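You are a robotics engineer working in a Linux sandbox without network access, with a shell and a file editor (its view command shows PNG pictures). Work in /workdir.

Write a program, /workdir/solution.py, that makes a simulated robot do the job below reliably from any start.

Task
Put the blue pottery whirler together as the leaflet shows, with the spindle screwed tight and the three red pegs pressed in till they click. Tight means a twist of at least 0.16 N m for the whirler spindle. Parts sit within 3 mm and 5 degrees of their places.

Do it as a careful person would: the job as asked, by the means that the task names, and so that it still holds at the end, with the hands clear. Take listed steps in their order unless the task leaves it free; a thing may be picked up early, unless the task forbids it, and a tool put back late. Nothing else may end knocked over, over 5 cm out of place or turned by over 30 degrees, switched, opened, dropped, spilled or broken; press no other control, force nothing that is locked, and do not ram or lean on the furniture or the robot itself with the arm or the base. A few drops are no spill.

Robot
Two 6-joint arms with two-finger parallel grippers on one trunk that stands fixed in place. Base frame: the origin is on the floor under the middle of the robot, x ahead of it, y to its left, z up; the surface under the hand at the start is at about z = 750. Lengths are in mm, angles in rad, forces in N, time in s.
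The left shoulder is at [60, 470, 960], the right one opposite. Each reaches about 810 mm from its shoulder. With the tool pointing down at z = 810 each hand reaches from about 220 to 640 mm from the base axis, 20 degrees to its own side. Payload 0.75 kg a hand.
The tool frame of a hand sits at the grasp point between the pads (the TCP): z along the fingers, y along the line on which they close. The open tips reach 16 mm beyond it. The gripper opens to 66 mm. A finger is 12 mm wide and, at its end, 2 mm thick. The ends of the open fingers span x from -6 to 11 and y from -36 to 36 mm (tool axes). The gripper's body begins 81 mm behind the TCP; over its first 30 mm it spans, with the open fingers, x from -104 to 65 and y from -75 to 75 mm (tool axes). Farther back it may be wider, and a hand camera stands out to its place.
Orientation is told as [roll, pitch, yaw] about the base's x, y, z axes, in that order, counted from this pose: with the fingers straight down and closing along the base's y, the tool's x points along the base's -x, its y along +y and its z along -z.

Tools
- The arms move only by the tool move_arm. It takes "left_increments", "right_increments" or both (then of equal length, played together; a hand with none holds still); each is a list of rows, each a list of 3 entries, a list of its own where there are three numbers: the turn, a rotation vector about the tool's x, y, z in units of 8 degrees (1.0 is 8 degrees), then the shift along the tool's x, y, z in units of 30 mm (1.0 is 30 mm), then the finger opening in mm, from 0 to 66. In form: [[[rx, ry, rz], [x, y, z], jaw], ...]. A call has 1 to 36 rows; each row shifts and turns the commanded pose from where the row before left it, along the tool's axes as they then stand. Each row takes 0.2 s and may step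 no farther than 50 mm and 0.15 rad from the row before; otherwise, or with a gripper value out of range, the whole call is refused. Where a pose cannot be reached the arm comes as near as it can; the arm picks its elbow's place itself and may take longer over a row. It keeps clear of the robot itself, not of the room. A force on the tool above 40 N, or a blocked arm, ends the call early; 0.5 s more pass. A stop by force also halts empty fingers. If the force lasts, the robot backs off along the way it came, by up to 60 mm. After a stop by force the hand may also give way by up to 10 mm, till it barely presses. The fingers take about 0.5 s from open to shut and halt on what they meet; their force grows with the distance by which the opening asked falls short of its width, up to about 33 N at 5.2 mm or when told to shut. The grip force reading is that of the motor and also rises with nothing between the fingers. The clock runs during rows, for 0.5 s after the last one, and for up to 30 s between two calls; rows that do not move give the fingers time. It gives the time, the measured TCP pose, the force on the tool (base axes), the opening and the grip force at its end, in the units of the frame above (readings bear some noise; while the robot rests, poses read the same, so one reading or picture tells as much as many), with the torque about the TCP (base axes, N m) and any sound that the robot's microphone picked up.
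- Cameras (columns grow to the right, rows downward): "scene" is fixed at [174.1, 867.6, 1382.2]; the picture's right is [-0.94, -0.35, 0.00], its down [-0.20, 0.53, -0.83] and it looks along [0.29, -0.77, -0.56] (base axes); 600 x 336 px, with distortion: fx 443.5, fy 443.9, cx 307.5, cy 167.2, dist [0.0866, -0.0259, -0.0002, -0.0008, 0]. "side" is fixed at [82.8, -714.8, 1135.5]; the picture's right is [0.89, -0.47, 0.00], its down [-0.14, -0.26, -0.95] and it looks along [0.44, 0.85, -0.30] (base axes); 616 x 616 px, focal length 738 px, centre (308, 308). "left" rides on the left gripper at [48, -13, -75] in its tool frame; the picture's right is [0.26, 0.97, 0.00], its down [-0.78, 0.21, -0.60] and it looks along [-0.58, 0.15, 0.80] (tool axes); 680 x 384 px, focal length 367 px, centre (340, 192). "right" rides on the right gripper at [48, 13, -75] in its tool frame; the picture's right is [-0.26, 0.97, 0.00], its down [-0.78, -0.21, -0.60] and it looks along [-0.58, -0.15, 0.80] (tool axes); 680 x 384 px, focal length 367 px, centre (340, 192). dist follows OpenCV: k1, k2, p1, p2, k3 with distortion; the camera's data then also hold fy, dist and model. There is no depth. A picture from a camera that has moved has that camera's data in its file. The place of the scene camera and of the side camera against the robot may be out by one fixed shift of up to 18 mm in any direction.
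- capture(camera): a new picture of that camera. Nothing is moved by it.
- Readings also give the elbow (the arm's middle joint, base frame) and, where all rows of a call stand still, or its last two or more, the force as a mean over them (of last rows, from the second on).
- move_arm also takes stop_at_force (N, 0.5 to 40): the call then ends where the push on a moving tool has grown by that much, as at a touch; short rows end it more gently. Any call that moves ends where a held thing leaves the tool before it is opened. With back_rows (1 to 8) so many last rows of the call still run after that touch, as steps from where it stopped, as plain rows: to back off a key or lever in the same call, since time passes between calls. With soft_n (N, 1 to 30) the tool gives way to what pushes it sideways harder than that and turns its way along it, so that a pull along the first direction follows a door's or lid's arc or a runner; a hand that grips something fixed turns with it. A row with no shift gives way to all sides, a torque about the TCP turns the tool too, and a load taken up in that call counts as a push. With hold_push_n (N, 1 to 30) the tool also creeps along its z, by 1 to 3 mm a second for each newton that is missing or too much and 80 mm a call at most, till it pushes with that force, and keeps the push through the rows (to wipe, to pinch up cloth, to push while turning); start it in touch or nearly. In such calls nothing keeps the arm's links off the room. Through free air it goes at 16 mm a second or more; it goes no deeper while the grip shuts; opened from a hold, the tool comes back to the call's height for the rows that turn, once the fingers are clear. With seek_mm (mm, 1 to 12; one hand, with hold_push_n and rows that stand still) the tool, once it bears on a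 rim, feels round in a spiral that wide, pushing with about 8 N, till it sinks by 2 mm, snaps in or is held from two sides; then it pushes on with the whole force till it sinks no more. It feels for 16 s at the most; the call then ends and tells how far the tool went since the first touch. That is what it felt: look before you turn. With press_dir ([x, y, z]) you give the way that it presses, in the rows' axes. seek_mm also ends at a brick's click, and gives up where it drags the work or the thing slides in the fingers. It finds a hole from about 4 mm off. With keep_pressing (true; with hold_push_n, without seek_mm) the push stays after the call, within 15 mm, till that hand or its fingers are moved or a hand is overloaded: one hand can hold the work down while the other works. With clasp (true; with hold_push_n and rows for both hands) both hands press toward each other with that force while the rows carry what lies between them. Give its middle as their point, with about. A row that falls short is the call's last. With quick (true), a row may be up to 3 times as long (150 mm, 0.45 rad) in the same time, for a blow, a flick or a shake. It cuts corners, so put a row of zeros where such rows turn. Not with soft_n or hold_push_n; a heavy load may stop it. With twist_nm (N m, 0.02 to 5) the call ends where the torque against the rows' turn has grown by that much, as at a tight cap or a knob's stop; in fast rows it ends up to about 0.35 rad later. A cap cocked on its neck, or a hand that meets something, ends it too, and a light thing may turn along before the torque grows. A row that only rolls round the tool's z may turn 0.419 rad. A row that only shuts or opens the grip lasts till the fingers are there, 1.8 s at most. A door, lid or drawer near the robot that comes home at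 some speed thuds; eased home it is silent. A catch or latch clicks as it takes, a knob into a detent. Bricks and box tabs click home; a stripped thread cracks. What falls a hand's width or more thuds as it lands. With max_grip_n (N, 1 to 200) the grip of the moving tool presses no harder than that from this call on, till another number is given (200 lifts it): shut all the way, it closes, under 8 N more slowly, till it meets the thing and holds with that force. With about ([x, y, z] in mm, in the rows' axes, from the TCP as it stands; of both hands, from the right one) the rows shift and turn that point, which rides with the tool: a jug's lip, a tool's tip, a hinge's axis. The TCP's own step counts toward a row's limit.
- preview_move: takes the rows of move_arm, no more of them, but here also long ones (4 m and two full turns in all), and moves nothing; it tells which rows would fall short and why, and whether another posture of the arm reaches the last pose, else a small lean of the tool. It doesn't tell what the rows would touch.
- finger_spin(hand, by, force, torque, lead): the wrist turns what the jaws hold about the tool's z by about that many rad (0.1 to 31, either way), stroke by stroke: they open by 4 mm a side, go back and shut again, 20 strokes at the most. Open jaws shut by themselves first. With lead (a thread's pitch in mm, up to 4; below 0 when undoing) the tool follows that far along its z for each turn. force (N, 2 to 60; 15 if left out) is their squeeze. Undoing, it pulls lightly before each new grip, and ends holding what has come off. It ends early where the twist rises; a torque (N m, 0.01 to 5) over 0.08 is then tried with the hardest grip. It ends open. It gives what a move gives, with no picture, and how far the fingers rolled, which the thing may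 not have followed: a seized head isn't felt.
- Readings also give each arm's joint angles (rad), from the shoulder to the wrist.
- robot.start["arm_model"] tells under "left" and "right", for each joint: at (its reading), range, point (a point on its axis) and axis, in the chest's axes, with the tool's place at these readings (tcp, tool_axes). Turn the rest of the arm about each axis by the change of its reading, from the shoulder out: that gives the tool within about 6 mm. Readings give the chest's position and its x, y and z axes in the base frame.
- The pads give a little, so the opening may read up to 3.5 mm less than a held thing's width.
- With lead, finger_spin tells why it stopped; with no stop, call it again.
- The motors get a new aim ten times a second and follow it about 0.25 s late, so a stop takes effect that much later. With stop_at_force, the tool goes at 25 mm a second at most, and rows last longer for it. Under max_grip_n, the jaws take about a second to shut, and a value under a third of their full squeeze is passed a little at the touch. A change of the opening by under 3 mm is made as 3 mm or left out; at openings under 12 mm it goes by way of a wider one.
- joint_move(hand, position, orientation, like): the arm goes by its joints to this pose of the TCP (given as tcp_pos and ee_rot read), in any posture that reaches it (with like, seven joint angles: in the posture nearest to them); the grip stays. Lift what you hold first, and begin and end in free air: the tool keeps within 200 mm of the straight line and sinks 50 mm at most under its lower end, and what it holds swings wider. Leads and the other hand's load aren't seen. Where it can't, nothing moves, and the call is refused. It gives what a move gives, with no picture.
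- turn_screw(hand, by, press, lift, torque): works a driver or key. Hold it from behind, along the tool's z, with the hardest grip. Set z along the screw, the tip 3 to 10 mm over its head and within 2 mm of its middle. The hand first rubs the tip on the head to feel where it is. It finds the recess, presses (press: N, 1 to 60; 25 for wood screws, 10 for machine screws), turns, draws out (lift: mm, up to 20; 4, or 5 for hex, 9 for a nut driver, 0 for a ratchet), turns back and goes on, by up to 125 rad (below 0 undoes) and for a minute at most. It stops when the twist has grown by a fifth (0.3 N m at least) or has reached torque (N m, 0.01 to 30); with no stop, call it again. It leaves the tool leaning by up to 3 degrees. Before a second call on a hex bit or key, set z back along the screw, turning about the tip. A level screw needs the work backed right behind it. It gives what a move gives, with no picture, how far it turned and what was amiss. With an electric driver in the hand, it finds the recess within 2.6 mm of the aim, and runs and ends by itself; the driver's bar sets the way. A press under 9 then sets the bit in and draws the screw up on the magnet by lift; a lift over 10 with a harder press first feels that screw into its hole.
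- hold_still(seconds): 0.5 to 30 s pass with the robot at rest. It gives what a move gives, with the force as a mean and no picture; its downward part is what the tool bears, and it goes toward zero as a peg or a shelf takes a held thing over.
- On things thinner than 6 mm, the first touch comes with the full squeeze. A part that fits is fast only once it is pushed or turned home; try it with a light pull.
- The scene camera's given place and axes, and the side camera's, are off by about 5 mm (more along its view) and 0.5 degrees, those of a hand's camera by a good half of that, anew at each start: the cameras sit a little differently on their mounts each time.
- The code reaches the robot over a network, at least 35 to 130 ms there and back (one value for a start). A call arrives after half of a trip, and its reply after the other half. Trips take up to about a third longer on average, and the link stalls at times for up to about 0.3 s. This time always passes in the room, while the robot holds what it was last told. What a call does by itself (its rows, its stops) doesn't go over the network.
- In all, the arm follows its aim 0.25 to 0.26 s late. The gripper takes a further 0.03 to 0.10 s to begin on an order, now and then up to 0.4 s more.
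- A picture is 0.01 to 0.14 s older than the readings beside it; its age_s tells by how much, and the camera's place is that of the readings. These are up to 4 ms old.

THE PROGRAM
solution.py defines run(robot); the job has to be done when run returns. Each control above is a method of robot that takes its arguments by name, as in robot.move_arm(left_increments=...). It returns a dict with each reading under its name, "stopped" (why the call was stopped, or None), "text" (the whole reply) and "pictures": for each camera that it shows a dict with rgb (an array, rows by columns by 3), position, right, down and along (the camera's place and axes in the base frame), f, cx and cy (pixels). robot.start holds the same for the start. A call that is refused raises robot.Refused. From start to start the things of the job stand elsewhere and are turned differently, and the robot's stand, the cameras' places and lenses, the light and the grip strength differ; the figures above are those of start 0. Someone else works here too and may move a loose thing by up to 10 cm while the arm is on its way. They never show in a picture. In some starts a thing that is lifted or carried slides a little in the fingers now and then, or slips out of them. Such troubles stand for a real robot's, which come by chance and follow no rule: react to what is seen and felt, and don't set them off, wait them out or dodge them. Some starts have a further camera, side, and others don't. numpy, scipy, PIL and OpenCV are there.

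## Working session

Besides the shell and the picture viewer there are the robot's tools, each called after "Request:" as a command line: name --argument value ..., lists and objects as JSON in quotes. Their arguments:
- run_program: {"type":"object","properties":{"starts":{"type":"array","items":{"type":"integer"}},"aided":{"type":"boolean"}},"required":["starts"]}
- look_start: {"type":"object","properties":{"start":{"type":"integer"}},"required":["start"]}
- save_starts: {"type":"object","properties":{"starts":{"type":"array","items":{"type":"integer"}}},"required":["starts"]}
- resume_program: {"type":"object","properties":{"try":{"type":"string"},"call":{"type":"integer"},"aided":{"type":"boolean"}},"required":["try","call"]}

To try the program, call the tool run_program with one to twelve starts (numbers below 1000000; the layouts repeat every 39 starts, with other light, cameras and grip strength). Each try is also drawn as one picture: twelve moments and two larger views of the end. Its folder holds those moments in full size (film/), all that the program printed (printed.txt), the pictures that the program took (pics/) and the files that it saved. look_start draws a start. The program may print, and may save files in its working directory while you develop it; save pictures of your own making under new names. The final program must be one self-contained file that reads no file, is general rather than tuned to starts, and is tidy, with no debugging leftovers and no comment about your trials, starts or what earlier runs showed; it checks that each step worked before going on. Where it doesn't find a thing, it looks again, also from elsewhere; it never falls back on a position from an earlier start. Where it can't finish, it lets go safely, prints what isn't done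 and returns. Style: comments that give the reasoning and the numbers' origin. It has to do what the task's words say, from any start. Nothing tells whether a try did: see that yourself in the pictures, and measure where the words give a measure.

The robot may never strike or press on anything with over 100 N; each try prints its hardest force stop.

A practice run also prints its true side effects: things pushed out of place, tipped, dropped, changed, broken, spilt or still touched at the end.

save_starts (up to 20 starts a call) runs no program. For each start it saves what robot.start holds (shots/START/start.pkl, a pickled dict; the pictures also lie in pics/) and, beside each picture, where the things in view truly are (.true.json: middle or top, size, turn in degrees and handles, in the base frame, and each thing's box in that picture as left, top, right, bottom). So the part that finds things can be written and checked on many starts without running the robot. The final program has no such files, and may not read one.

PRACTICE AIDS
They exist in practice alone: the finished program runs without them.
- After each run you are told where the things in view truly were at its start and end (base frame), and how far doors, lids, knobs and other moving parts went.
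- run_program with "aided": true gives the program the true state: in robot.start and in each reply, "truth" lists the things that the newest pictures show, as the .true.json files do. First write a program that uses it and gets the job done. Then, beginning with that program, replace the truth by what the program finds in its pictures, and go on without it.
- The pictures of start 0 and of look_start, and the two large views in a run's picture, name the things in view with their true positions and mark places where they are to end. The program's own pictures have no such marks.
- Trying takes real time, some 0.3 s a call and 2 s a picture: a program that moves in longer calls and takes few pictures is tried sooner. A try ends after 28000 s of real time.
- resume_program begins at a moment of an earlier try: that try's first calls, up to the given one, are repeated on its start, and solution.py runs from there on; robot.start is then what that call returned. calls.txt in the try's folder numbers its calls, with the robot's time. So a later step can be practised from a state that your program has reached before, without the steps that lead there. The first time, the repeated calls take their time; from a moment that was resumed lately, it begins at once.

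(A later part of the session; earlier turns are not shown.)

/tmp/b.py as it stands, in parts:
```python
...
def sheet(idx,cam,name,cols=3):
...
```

View /tmp/s1.png

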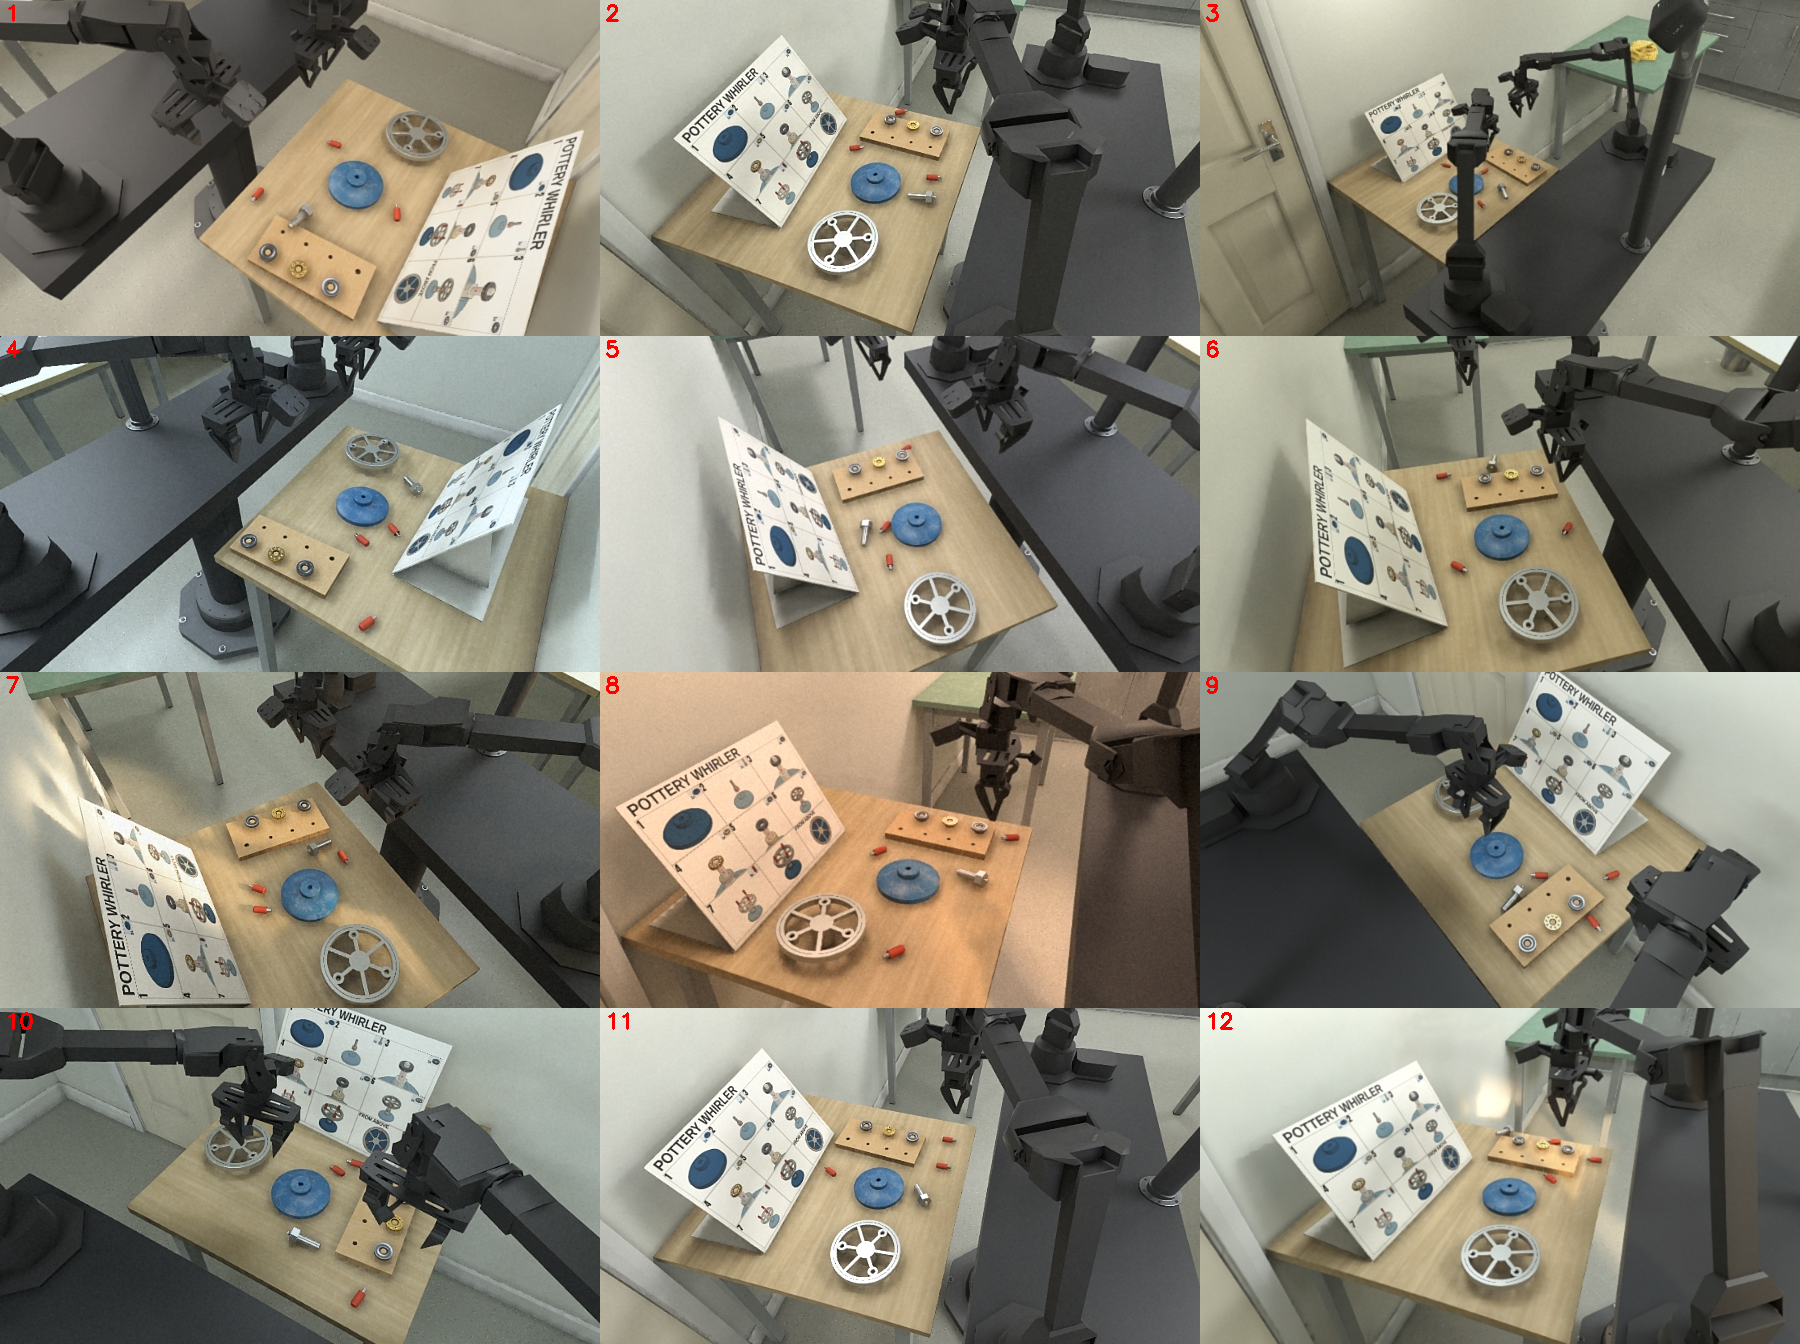

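View /tmp/s2.png

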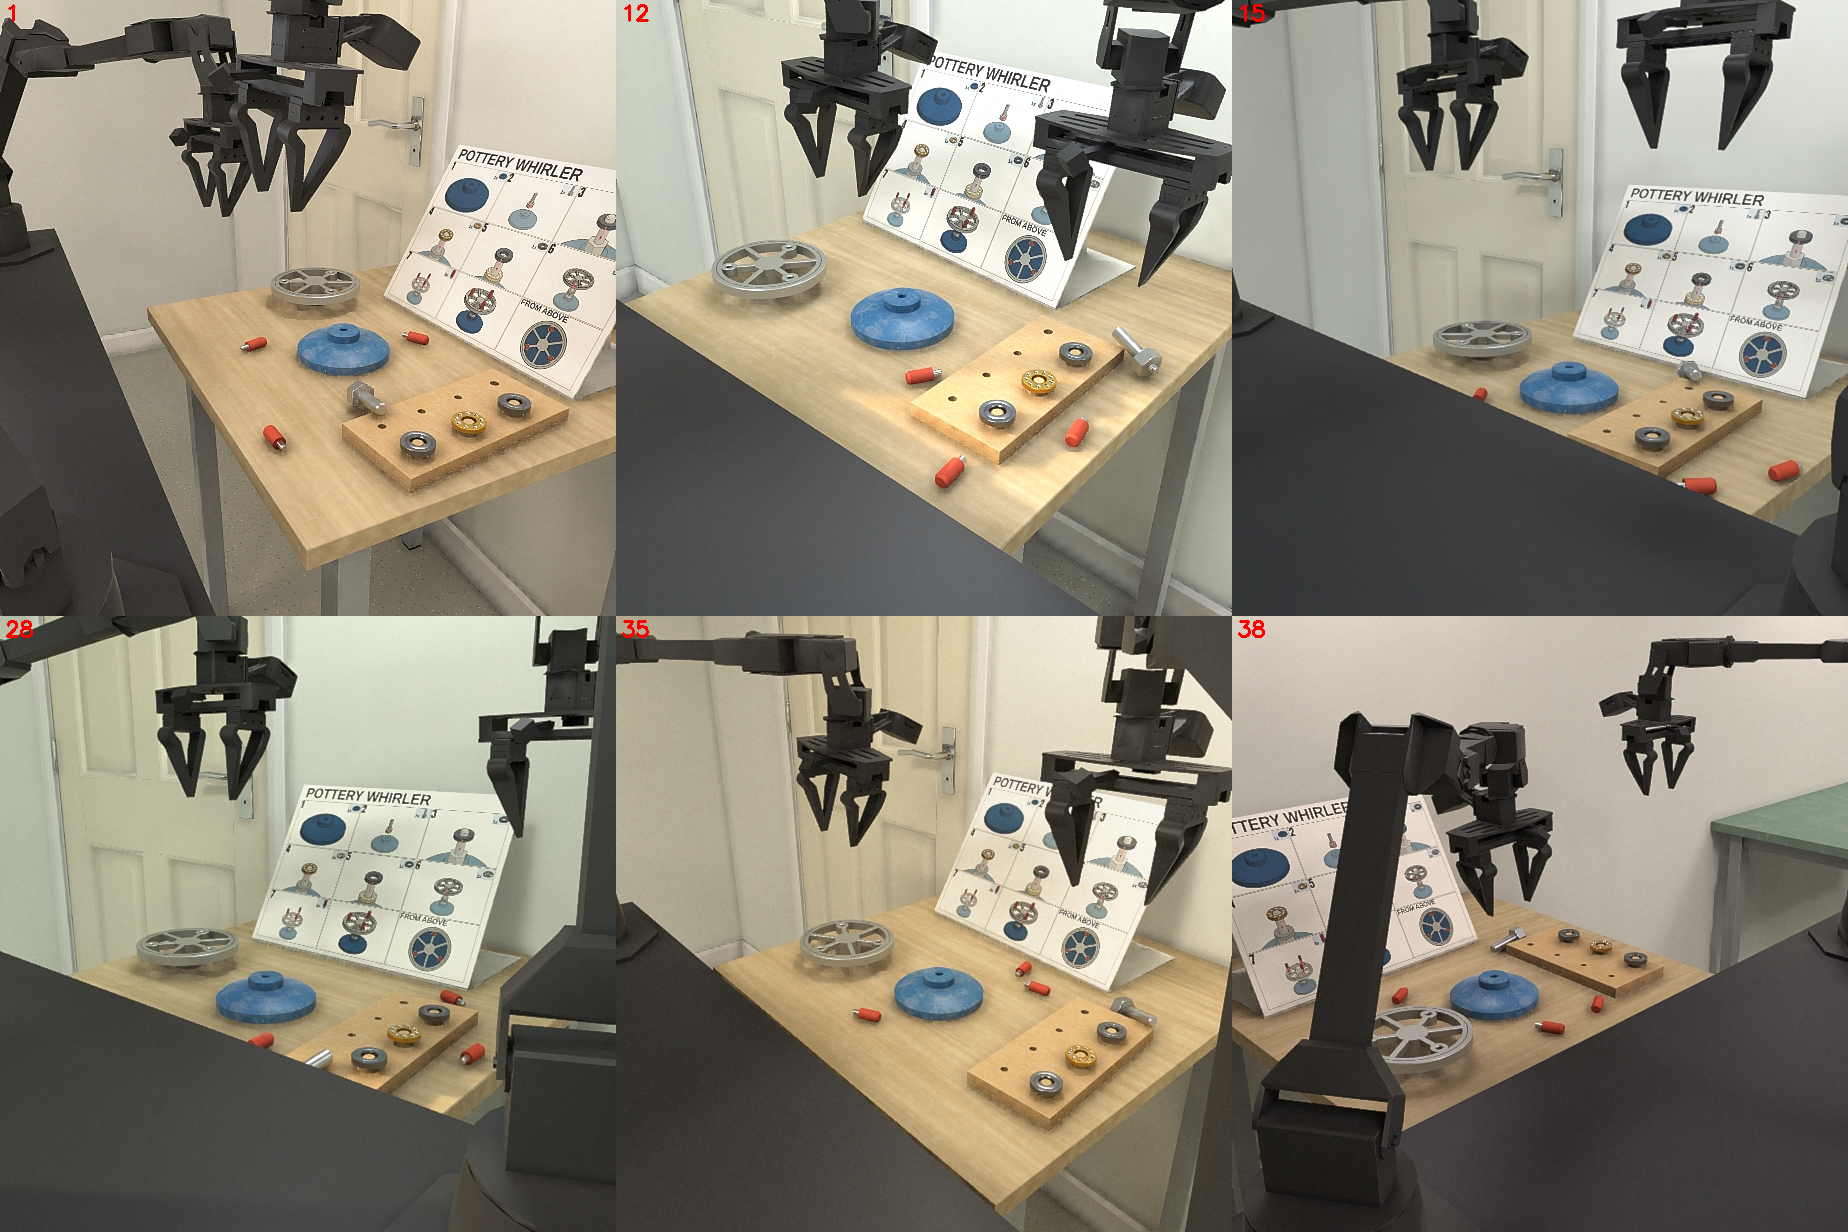

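```bash
cd /workdir; cat > /tmp/a.py <<'E'
import pickle, json, glob, numpy as np
np.set_printoptions(precision=1,suppress=True,linewidth=200)
for i in list(range(0,39,4))+[1,9,27]:
    s=pickle.load(open(f'shots/{i}/start.pkl','rb'))
    m=s['arm_model']
    out=[]
    for h in ('left','right'):
        P=np.array(m[h]['point']+[m[h]['tcp']])
        out.append((P[1], np.linalg.norm(np.diff(P,axis=0),axis=1)))
    print(i,s['chest position'],out)
for i in [1,12,15,28,35,38,2]:
    for t in json.load(open(f'shots/{i}/pics/000_side.true.json'))['things']:
        if 'spindle' in t['name'] or 'leaf' in t['name']: print(i,t)
E
python3 /tmp/a.py
python3 - <<'E'
import cv2
im=cv2.imread('/workdir/shots/12/pics/000_side.png')
a=cv2.resize(im[50:310,240:520],None,fx=4,fy=4,interpolation=cv2.INTER_CUBIC)
cv2.imwrite('/tmp/s1.png',a)
E
```

```text
0 [-0.0, 0.0, 959.8] [(array([ 60., 470.,   0.]), array([ 48. ,   0. , 305.9, 199.9, 100. , 104.7,  95. ])), (array([  60., -470.,    0.]), array([ 48.1,   0. , 305.8, 200. , 100. , 104.7,  95. ]))]
4 [0.1, -0.1, 960.1] [(array([ 60., 470.,   0.]), array([ 48.1,   0. , 305.8, 200.1, 100. , 104.7,  95. ])), (array([  60., -470.,    0.]), array([ 48. ,   0. , 305.8, 200.1, 100. , 104.7,  95. ]))]
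8 [0.1, 0.2, 960.0] [(array([ 60., 470.,   0.]), array([ 48. ,   0. , 305.9, 200. ,  99.9, 104.8,  94.9])), (array([  60., -470.,    0.]), array([ 48.1,   0. , 305.8, 200. , 100. , 104.7,  95. ]))]
12 [0.1, -0.1, 960.0] [(array([ 60., 470.,   0.]), array([ 48. ,   0. , 305.8, 200. , 100. , 104.7,  95. ])), (array([  60., -470.,    0.]), array([ 48.1,   0. , 305.9, 200. , 100. , 104.7,  95. ]))]
16 [0.0, 0.1, 960.1] [(array([ 60., 470.,   0.]), array([ 48.1,   0. , 305.8, 200.1,  99.9, 104.8,  94.9])), (array([  60., -470.,    0.]), array([ 48. ,   0. , 305.9, 200. , 100. , 104.8,  94.9]))]
20 [0.0, 0.0, 960.0] [(array([ 60., 470.,   0.]), array([ 48. ,   0. , 305.8, 200. , 100. , 104.7,  95. ])), (array([  60., -470.,    0.]), array([ 48.1,   0. , 305.9, 200. , 100. , 104.7,  95. ]))]
24 [0.0, 0.0, 959.9] [(array([ 60., 470.,   0.]), array([ 48.1,   0. , 305.8, 200.1, 100. , 104.7,  95. ])), (array([  60., -470.,    0.]), array([ 48. ,   0. , 305.9, 200. , 100. , 104.7,  95. ]))]
28 [0.0, -0.0, 960.1] [(array([ 60., 470.,   0.]), array([ 48. ,   0. , 305.9, 200. , 100. , 104.7,  95. ])), (array([  60., -470.,    0.]), array([ 48.1,   0. , 305.9, 200. , 100. , 104.7,  95. ]))]
32 [-0.1, 0.1, 960.1] [(array([ 60., 470.,   0.]), array([ 48. ,   0. , 305.9, 200. , 100. , 104.7,  95. ])), (array([  60., -470.,    0.]), array([ 48. ,   0. , 305.8, 200. ,  99.9, 104.7,  95. ]))]
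36 [-0.1, 0.0, 960.0] [(array([ 60., 470.,   0.]), array([ 48. ,   0. , 305.9, 199.9, 100. , 104.7,  95. ])), (array([  60., -470.,    0.]), array([ 48.1,   0. , 305.9, 200. , 100. , 104.7,  95. ]))]
1 [-0.0, 0.0, 960.1] [(array([ 60., 470.,   0.]), array([ 48.1,   0. , 305.9, 200. , 100. , 104.8,  94.9])), (array([  60., -470.,    0.]), array([ 48. ,   0. , 305.8, 200. , 100. , 104.7,  95. ]))]
9 [0.0, -0.1, 960.1] [(array([ 60., 470.,   0.]), array([ 48. ,   0. , 305.8, 200. , 100. , 104.7,  95. ])), (array([  60., -470.,    0.]), array([ 48. ,   0. , 305.9, 200. , 100. , 104.7,  95. ]))]
27 [0.0, 0.1, 959.9] [(array([ 60., 470.,   0.]), array([ 48. ,   0. , 305.8, 200. , 100.1, 104.7,  95. ])), (array([  60., -470.,    0.]), array([ 48.1,   0. , 305.8, 200. , 100. , 104.7,  95. ]))]
1 {'name': 'whirler spindle', 'centre': [455.0, -194.0, 772.0], 'size': [35.0, 30.0, 74.0], 'yaw': 0.0, 'tilt': 79, 'foot_top_z': [745.0, 800.0], 'box': [347, 380, 387, 416]}
12 {'name': 'whirler spindle', 'centre': [572.0, -160.0, 773.0], 'size': [35.0, 30.0, 74.0], 'yaw': 163.0, 'tilt': 78, 'foot_top_z': [745.0, 800.0], 'box': [496, 327, 547, 376]}
12 {'name': 'leaflet', 'centre': [735.0, 182.0, 883.0], 'size': [420.0, 193.0, 265.0], 'yaw': -95.0, 'tilt': 0, 'foot_top_z': [750.0, 1015.0], 'box': [246, 52, 520, 311]}
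15 {'name': 'whirler spindle', 'centre': [558.0, -33.0, 771.0], 'size': [35.0, 30.0, 74.0], 'yaw': -68.0, 'tilt': 77, 'foot_top_z': [741.0, 801.0], 'box': [443, 361, 470, 382]}
28 {'name': 'whirler spindle', 'centre': [258.0, -124.0, 771.0], 'size': [35.0, 30.0, 74.0], 'yaw': 98.0, 'tilt': 76, 'foot_top_z': [741.0, 802.0], 'box': [303, 433, 333, 453]}
35 {'name': 'whirler spindle', 'centre': [616.0, -122.0, 771.0], 'size': [35.0, 30.0, 74.0], 'yaw': -15.0, 'tilt': 80, 'foot_top_z': [748.0, 793.0], 'box': [494, 380, 541, 411]}
38 {'name': 'whirler spindle', 'centre': [602.0, -193.0, 764.0], 'size': [35.0, 30.0, 74.0], 'yaw': 174.0, 'tilt': 100, 'foot_top_z': [739.0, 788.0], 'box': [258, 310, 294, 337]}
38 {'name': 'leaflet', 'centre': [751.0, 40.0, 883.0], 'size': [420.0, 193.0, 265.0], 'yaw': -88.0, 'tilt': 0, 'foot_top_z': [750.0, 1015.0], 'box': [0, 179, 246, 403]}
2 {'name': 'whirler spindle', 'centre': [326.0, 122.0, 763.0], 'size': [35.0, 30.0, 74.0], 'yaw': 99.0, 'tilt': 98, 'foot_top_z': [743.0, 783.0], 'box': [252, 331, 302, 354]}
```

```bash
mkdir -p /workdir/dev; cd /workdir; cat > dev/kin.py <<'E'
import numpy as np
import cv2
from scipy.spatial.transform import Rotation as Rot

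SHOULDER = {'left': np.array([60., 470., 960.]), 'right': np.array([60., -470., 960.])}
SIGN = {'left': -1., 'right': 1.}
UPPER, BEND, FORE, TOOL = 305.85, 0.196, 300.0, 199.7
LIMITS = np.array([[-3.05, 3.05], [-1.81, 1.22], [0.035, 3.1], [-3.05, 3.05], [-1.83, 2.19], [-3.05, 3.05]])
DOWN = np.diag([-1., 1., -1.])
def rx(a): return Rot.from_rotvec([a,0,0]).as_matrix()
def ry(a): return Rot.from_rotvec([0,a,0]).as_matrix()
def rz(a): return Rot.from_rotvec([0,0,a]).as_matrix()
def unit(v): v=np.asarray(v,float); return v/np.linalg.norm(v)
def from_rpy(r): return Rot.from_euler('xyz', r).as_matrix() @ DOWN
def to_rpy(R): return Rot.from_matrix(R @ DOWN).as_euler('xyz')
def fk(hand, q):
    s=SIGN[hand]
    A=rz(s*q[0]); B=A@ry(q[1]+q[2])
    w=SHOULDER[hand]+A@ry(q[1]+BEND)@[0,0,UPPER]+B@[0,0,FORE]
    R=B@rz(s*q[3])@ry(q[4])@rz(s*q[5])
    return w+R[:,2]*TOOL, R
def ik(hand,p,R):
    s=SIGN[hand]
    w=p-R[:,2]*TOOL-SHOULDER[hand]
    d=np.linalg.norm(w)
    c=(d*d-UPPER**2-FORE**2)/(2*UPPER*FORE)
    if abs(c)>1: return []
    e=np.arccos(c)
    az=np.arctan2(w[1],w[0])
    el=np.arctan2(np.hypot(w[0],w[1]),w[2])
    q1=el-np.arctan2(FORE*np.sin(e),UPPER+FORE*np.cos(e))-BEND
    q2=e+BEND
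    M=(rz(az)@ry(q1+q2)).T@R
    b=np.arccos(np.clip(M[2,2],-1,1))
    out=[]
    for f in (1,-1):
        a=np.arctan2(f*M[1,2],f*M[0,2]); c=np.arctan2(f*M[2,1],-f*M[2,0])
        q=np.array([s*az,q1,q2,s*a,f*b,s*c])
        if np.all(q>=LIMITS[:,0]) and np.all(q<=LIMITS[:,1]): out.append(q)
    return out
def joints(r,hand): return np.delete(np.array(r[hand+'_joint angles']),2)
def pose(r,hand): return np.array(r[hand+'_tcp_pos']), from_rpy(r[hand+'_ee_rot'])
def rows_between(p0,R0,p1,R1,jaw,step=40.,turn=0.13):
    rv=Rot.from_matrix(R0.T@R1).as_rotvec()
    n=max(1,int(np.ceil(max(np.linalg.norm(p1-p0)/step,np.linalg.norm(rv)/turn))))
    rows=[];R=R0
    for i in range(n):
        rows.append([list(np.degrees(rv/n)/8),list(R.T@(p1-p0)/n/30),jaw])
        R=R@Rot.from_rotvec(rv/n).as_matrix()
    return rows
E
cat > dev/e1.py <<'E'
import pickle
np.set_printoptions(precision=3,suppress=True,linewidth=200)
def run(robot):
    r=robot.start
    print([k for k in dir(robot) if not k.startswith('_')])
    print(r.keys())
    h='left'
    cmd=list(pose(r,h))
    def go(p,R,jaw=66,**k):
        rows=rows_between(cmd[0],cmd[1],np.array(p,float),R,jaw)
        while rows:
            r=robot.move_arm(left_increments=rows[:36],**k); rows=rows[36:]
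        cmd[0]=np.array(p,float);cmd[1]=R
        pm,Rm=pose(r,h)
        print('err',pm-cmd[0],np.degrees(Rot.from_matrix(Rm@R.T).as_rotvec()),'F',r['left_contact_force'],r['stopped'],list(r['pictures']), 'fk',fk(h,joints(r,h))[0]-pm)
        return r
    r=go([380,150,1000],DOWN)
    print(r['text'])
    print({k:v for k,v in r.items() if k not in('text','pictures')})
    for i in range(3): r=go(cmd[0],cmd[1])
    # leaflet: camera upright, looking forward
    R=ry(-0.5)@DOWN
    for y in (100,200,280):
        r=go([560,y,1000],R)
        c=robot.capture(camera='left')
        r=go([560,y,900],R)
        c=robot.capture(camera='left')
    print(c['text'],c.keys())
    r=go([400,200,950],DOWN)
    r=go([420,115,850],DOWN)
    c=robot.capture(camera='left')
    r=go([420,115,850],DOWN,0)
    r=go([420,115,850],DOWN,0)
    c=robot.capture(camera='left')
    r=go([420,300,900],DOWN,66)
    c=robot.capture(camera='left')
    r=go([300,170,810],DOWN,66)
    c=robot.capture(camera='left')
    r=go([300,170,950],DOWN,66)
    pv=robot.preview_move(left_increments=rows_between(cmd[0],cmd[1],np.array([600,-100,780.]),DOWN,66))
    print(pv)
    h='right'
    c=list(pose(r,h))
    r=robot.move_arm(right_increments=rows_between(c[0],c[1],np.array([295,-166,830.]),DOWN,66))
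    robot.capture(camera='right')
    r=robot.move_arm(right_increments=rows_between(np.array([295,-166,830.]),DOWN,np.array([380,-115,850.]),DOWN,66))
    robot.capture(camera='right')
E
cat dev/kin.py dev/e1.py > solution.py
```

```text
(no output)
```

Request:
run_program --starts '[0]' --aided true

```text
start 0: the program ran to its end; ended at 24 s after 32 calls; force stops 0; side effects: none; picture: runs/003_start0/film.png
truly, at the start (base frame, mm): bearing washer middle [360.0, -115.0, 779.0], turned 90.0 degrees; ball ring middle [435.0, -115.0, 780.0], turned 90.0 degrees; bearing washer middle [510.0, -115.0, 779.0], turned 90.0 degrees; spoked whirler head middle [488.0, 314.0, 770.0], turned -133.0 degrees; whirler spindle middle [315.0, -166.0, 763.0], turned 85.0 degrees; centring peg middle [334.0, 22.0, 758.0], turned -149.0 degrees; centring peg middle [316.0, 171.0, 758.0], turned -140.0 degrees; centring peg middle [641.0, -187.0, 758.0], turned 162.0 degrees; whirler parts board middle [450.0, -85.0, 765.0], turned -90.0 degrees; cast whirler foot middle [460.0, 115.0, 771.0], turned -90.0 degrees
truly, at the end (base frame, mm): bearing washer middle [360.0, -115.0, 779.0], turned 90.0 degrees; ball ring middle [435.0, -115.0, 780.0], turned 90.0 degrees; bearing washer middle [510.0, -115.0, 779.0], turned 90.0 degrees; spoked whirler head middle [488.0, 314.0, 770.0], turned -133.0 degrees; whirler spindle middle [315.0, -166.0, 763.0], turned 85.0 degrees; centring peg middle [334.0, 22.0, 758.0], turned -149.0 degrees; centring peg middle [316.0, 171.0, 758.0], turned -140.0 degrees; centring peg middle [641.0, -187.0, 758.0], turned 162.0 degrees; whirler parts board middle [450.0, -85.0, 765.0], turned -90.0 degrees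; cast whirler foot middle [460.0, 115.0, 771.0], turned -90.0 degrees
3] [ 0.574  0.802 -0.119] F [0.5, -0.1, -4.6] None [] fk [ 0.156  0.169 -0.005]
err [-2.1  3.8  1.3] [-0.114  0.172 -0.229] F [-6.1, 6.4, 0.2] None [] fk [-0.383 -0.247 -0.465]
err [-1.5  2.8  0.5] [-0.286  0.229 -0.114] F [-5.7, 6.4, 0.8] None [] fk [-0.494 -0.242  0.439]
err [-1.5  2.7  0.5] [-0.286  0.229 -0.114] F [-5.6, 5.5, 0.9] None [] fk [-0.494 -0.142  0.439]
err [ 2.  -2.8 -4.1] [-0.287  0.286  0.287] F [6.2, -4.2, -1.2] None [] fk [-0.226  0.226  0.145]
err [ 0.5 -1.4  3.5] [-0.287 -0.286 -0.115] F [-1.8, 3.6, 2.1] None [] fk [-0.137  0.363 -0.458]
err [-3.8  3.4 -8.6] [ 0.573  0.286 -0.116] F [0.9, -0.4, -3.8] None [] fk [ 0.338 -0.262  0.694]
{'stopped': None, 'text': 'left hand would fall short: row 6, 7, 8, 9, 10, 11 (row 6: the arm is stretched; short by 10.0 mm and 0.0 rad; no clear posture reaches the last pose from here)', 'left hand would fall short': 'row 6, 7, 8, 9, 10, 11 (row 6: the arm is stretched; short by 10.0 mm and 0.0 rad; no clear posture reaches the last pose from here)', 'truth': [{'name': 'bearing washer', 'centre': [360.0, -115.0, 779.0], 'size': [38.0, 38.0, 7.0], 'yaw': 90.0, 'tilt': 0, 'foot_top_z': [776.0, 783.0]}, {'name': 'ball ring', 'centre': [435.0, -115.0, 780.0], 'size': [38.0, 38.0, 8.0], 'yaw': 90.0, 'tilt': 0, 'foot_top_z': [776.0, 784.0]}, {'name': 'bearing washer', 'centre': [510.0, -115.0, 779.0], 'size': [38.0, 38.0, 7.0], 'yaw': 90.0, 'tilt': 0, 'foot_top_z': [776.0, 783.0]}, {'name': 'spoked whirler head', 'centre': [488.0, 314.0, 770.0], 'size': [160.0, 160.0, 40.0], 'yaw': -133.0, 'tilt': 0, 'foot_top_z': [750.0, 790.0]}, {'name': 'whirler spindle', 'centre': [315.0, -166.0, 763.0], 'size': [35.0, 30.0, 74.0], 'yaw': 85.0, 'tilt': 98, 'foot_top_z':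 [743.0, 783.0]}, {'name': 'centring peg', 'centre': [334.0, 22.0, 758.0], 'size': [16.0, 16.0, 42.0], 'yaw': -149.0, 'tilt': 90, 'foot_top_z': [750.0, 766.0]}, {'name': 'centring peg', 'centre': [316.0, 171.0, 758.0], 'size': [16.0, 16.0, 42.0], 'yaw': -140.0, 'tilt': 90, 'foot_top_z': [750.0, 766.0]}, {'name': 'centring peg', 'centre': [641.0, -187.0, 758.0], 'size': [16.0, 16.0, 42.0], 'yaw': 162.0, 'tilt': 90, 'foot_top_z': [750.0, 766.0]}, {'name': 'cast whirler foot', 'centre': [460.0, 115.0, 771.0], 'size': [136.0, 136.0, 42.0], 'yaw': -90.0, 'tilt': 0, 'foot_top_z': [750.0, 792.0]}, {'name': 'whirler parts board', 'centre': [450.0, -85.0, 765.0], 'size': [120.0, 250.0, 31.0], 'yaw': -90.0, 'tilt': 0, 'foot_top_z': [750.0, 781.0]}], 'pictures': {}}
```

```bash
cd /workdir/runs/003_start0; ls . pics film; cut -c1-900 printed.txt | grep -v truth | head -70; head -5 calls.txt | cut -c1-300; cat pics/$(ls pics | grep json | tail -1)
```

```text
.:
calls.txt
film
film.png
pics
printed.txt
solution.py

film:
00_0s.png
01_0s.png
02_6s.png
03_6s.png
04_12s.png
05_12s.png
06_17s.png
07_17s.png
08_23s.png
09_23s.png
10_24s.png
11_24s.png

pics:
000_left.json
000_left.png
000_right.json
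000_right.png
000_scene.json
000_scene.png
000_side.json
000_side.png
006_left.json
006_left.png
009_left.json
009_left.png
011_left.json
011_left.png
013_left.json
013_left.png
015_left.json
015_left.png
018_left.json
018_left.png
021_left.json
021_left.png
025_left.json
025_left.png
027_left.json
027_left.png
029_left.json
029_left.png
034_right.json
034_right.png
036_right.json
036_right.png
['Refused', 'start']
err [ 1.7 -1.1 -5. ] [0.286 0.287 0.343] F [7.8, -8.7, 2.1] None [] fk [-0.297  0.032  0.016]
clock: 1.0
left_tcp_pos: [381.7, 148.9, 995.0]
left_ee_rot: [0.005, 0.005, 0.006]
left_contact_force: [7.8, -8.7, 2.1]
left_torque: [0.03, 0.02, 0.09]
left_width: 66.0
left_gripper_force: 0.1
left_joint angles: [0.784, 0.344, 0.0, 1.319, 0.002, 1.487, 0.787]
left_elbow: [170.8, 359.0, 1222.0]
right_tcp_pos: [376.0, -180.8, 1006.9]
right_ee_rot: [-0.012, 0.016, 0.005]
right_contact_force: [0.7, 1.1, 0.0]
right_torque: [-0.07, 0.13, 0.04]
right_width: 66.0
right_gripper_force: 0.0
right_joint angles: [0.742, 0.257, 0.0, 1.408, 0.002, 1.497, 0.735]
right_elbow: [159.0, -379.9, 1234.9]
left joints allow a turn about the tool's z of: [3.84, -2.269]
chest position: [-0.0, 0.0, 959.8]
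chest axes: [[1.0, 0.0, 0.0], [0.0, 1.0, 0.0], [0.0, 0.0, 1.0]]
err [ 1.6 -0.9 -5.7] [0.286 0.287 0.228] F [7.4, -7.8, 1.0] None [] fk [-0.095 -0.269  0.117]
err [ 1.6 -0.8 -5.7] [0.286 0.287 0.228] F [7.2, -8.2, 0.6] None [] fk [-0.095 -0.369  0.117]
err [ 1.5 -0.8 -5.6] [0.286 0.287 0.228] F [6.6, -6.8, 0.9] None [] fk [-0.318 -0.047 -0.577]
err [-1.7 -1.4 -1.3] [-0.355  1.031 -0.017] F [-12.1, 10.2, -2.5] None [] fk [-0.041 -0.229  0.303]
err [ 2.1 -3.   7.5] [-0.503  0.058 -0.389] F [1.7, -1.0, 3.0] None [] fk [-0.463 -0.556 -0.157]
err [ 0.9 -2.1 -6.1] [-0.154  0.859  0.205] F [9.4, -6.8, 1.2] None [] fk [0.001 0.248 0.407]
err [-0.2 -2.2  8.4] [-0.704  0.057 -0.384] F [0.6, 0.1, 2.8] None [] fk [-0.364  0.019 -0.227]
err [  0.2  -0.7 -13.3] [-0.205  1.432  0.122] F [3.5, -2.0, -2.4] None [] fk [-0.14  -0.23   0.645]
err [-0.8 -0.3  3.8] [-0.805  0.055 -0.153] F [0.8, 1.3, 2.8] None [] fk [ 0.008  0.014 -0.01 ]
err [  2.1   5.3 -10.3] [ 0.574  0.802 -0.119] F [0.5, -0.1, -4.6] None [] fk [ 0.156  0.169 -0.005]
err [-2.1  3.8  1.3] [-0.114  0.172 -0.229] F [-6.1, 6.4, 0.2] None [] fk [-0.383 -0.247 -0.465]
err [-1.5  2.8  0.5] [-0.286  0.229 -0.114] F [-5.7, 6.4, 0.8] None [] fk [-0.494 -0.242  0.439]
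err [-1.5  2.7  0.5] [-0.286  0.229 -0.114] F [-5.6, 5.5, 0.9] None [] fk [-0.494 -0.142  0.439]
err [ 2.  -2.8 -4.1] [-0.287  0.286  0.287] F [6.2, -4.2, -1.2] None [] fk [-0.226  0.226  0.145]
err [ 0.5 -1.4  3.5] [-0.287 -0.286 -0.115] F [-1.8, 3.6, 2.1] None [] fk [-0.137  0.363 -0.458]
err [-3.8  3.4 -8.6] [ 0.573  0.286 -0.116] F [0.9, -0.4, -3.8] None [] fk [ 0.338 -0.262  0.694]
1 1.0 s move_arm
2 1.8 s move_arm
3 2.6 s move_arm
4 3.4 s move_arm
5 4.9 s move_arm
{"position": [328.9, -107.5, 926.9], "right": [0.2542, 0.9672, 0.0028], "down": [0.7748, -0.2053, 0.598], "along": [0.5789, -0.1498, -0.8016], "f": 367.4, "cx": 340.0, "cy": 192.0, "age_s": 0.043}
```

```bash
cd /workdir; cat > dev/sheet.py <<'E'
import sys, cv2, numpy as np, os
# usage: sheet.py out cols scale [rot] files...
out,cols,scale=sys.argv[1],int(sys.argv[2]),float(sys.argv[3])
fs=sys.argv[4:]
rot=False
if fs[0]=='rot': rot=True; fs=fs[1:]
ims=[]
for f in fs:
    crop=None
    if '@' in f:
        f,c=f.split('@'); crop=[int(x) for x in c.split(',')]
    im=cv2.imread(f)
    if crop: im=im[crop[1]:crop[3],crop[0]:crop[2]]
    if rot: im=im[::-1,::-1]
    im=cv2.resize(im,None,fx=scale,fy=scale,interpolation=cv2.INTER_CUBIC if scale>1 else cv2.INTER_AREA)
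    cv2.putText(im,os.path.basename(f)[:-4],(4,14),0,0.5,(255,0,255),1)
    ims.append(im)
H=max(i.shape[0] for i in ims);W=max(i.shape[1] for i in ims)
ims=[cv2.copyMakeBorder(i,0,H-i.shape[0],0,W-i.shape[1],cv2.BORDER_CONSTANT) for i in ims]
while len(ims)%cols: ims.append(ims[0]*0)
cv2.imwrite(out,np.vstack([np.hstack(ims[i:i+cols]) for i in range(0,len(ims),cols)]))
E
cd runs/003_start0/pics; python3 ../../../dev/sheet.py /tmp/s1.png 2 1.3 rot 006_left.png 009_left.png 011_left.png 013_left.png 015_left.png 018_left.png;  python3 ../../../dev/sheet.py /tmp/s2.png 2 1.3 021_left.png 025_left.png 027_left.png 029_left.png 034_right.png 036_right.png
```

```text
(no output)
```

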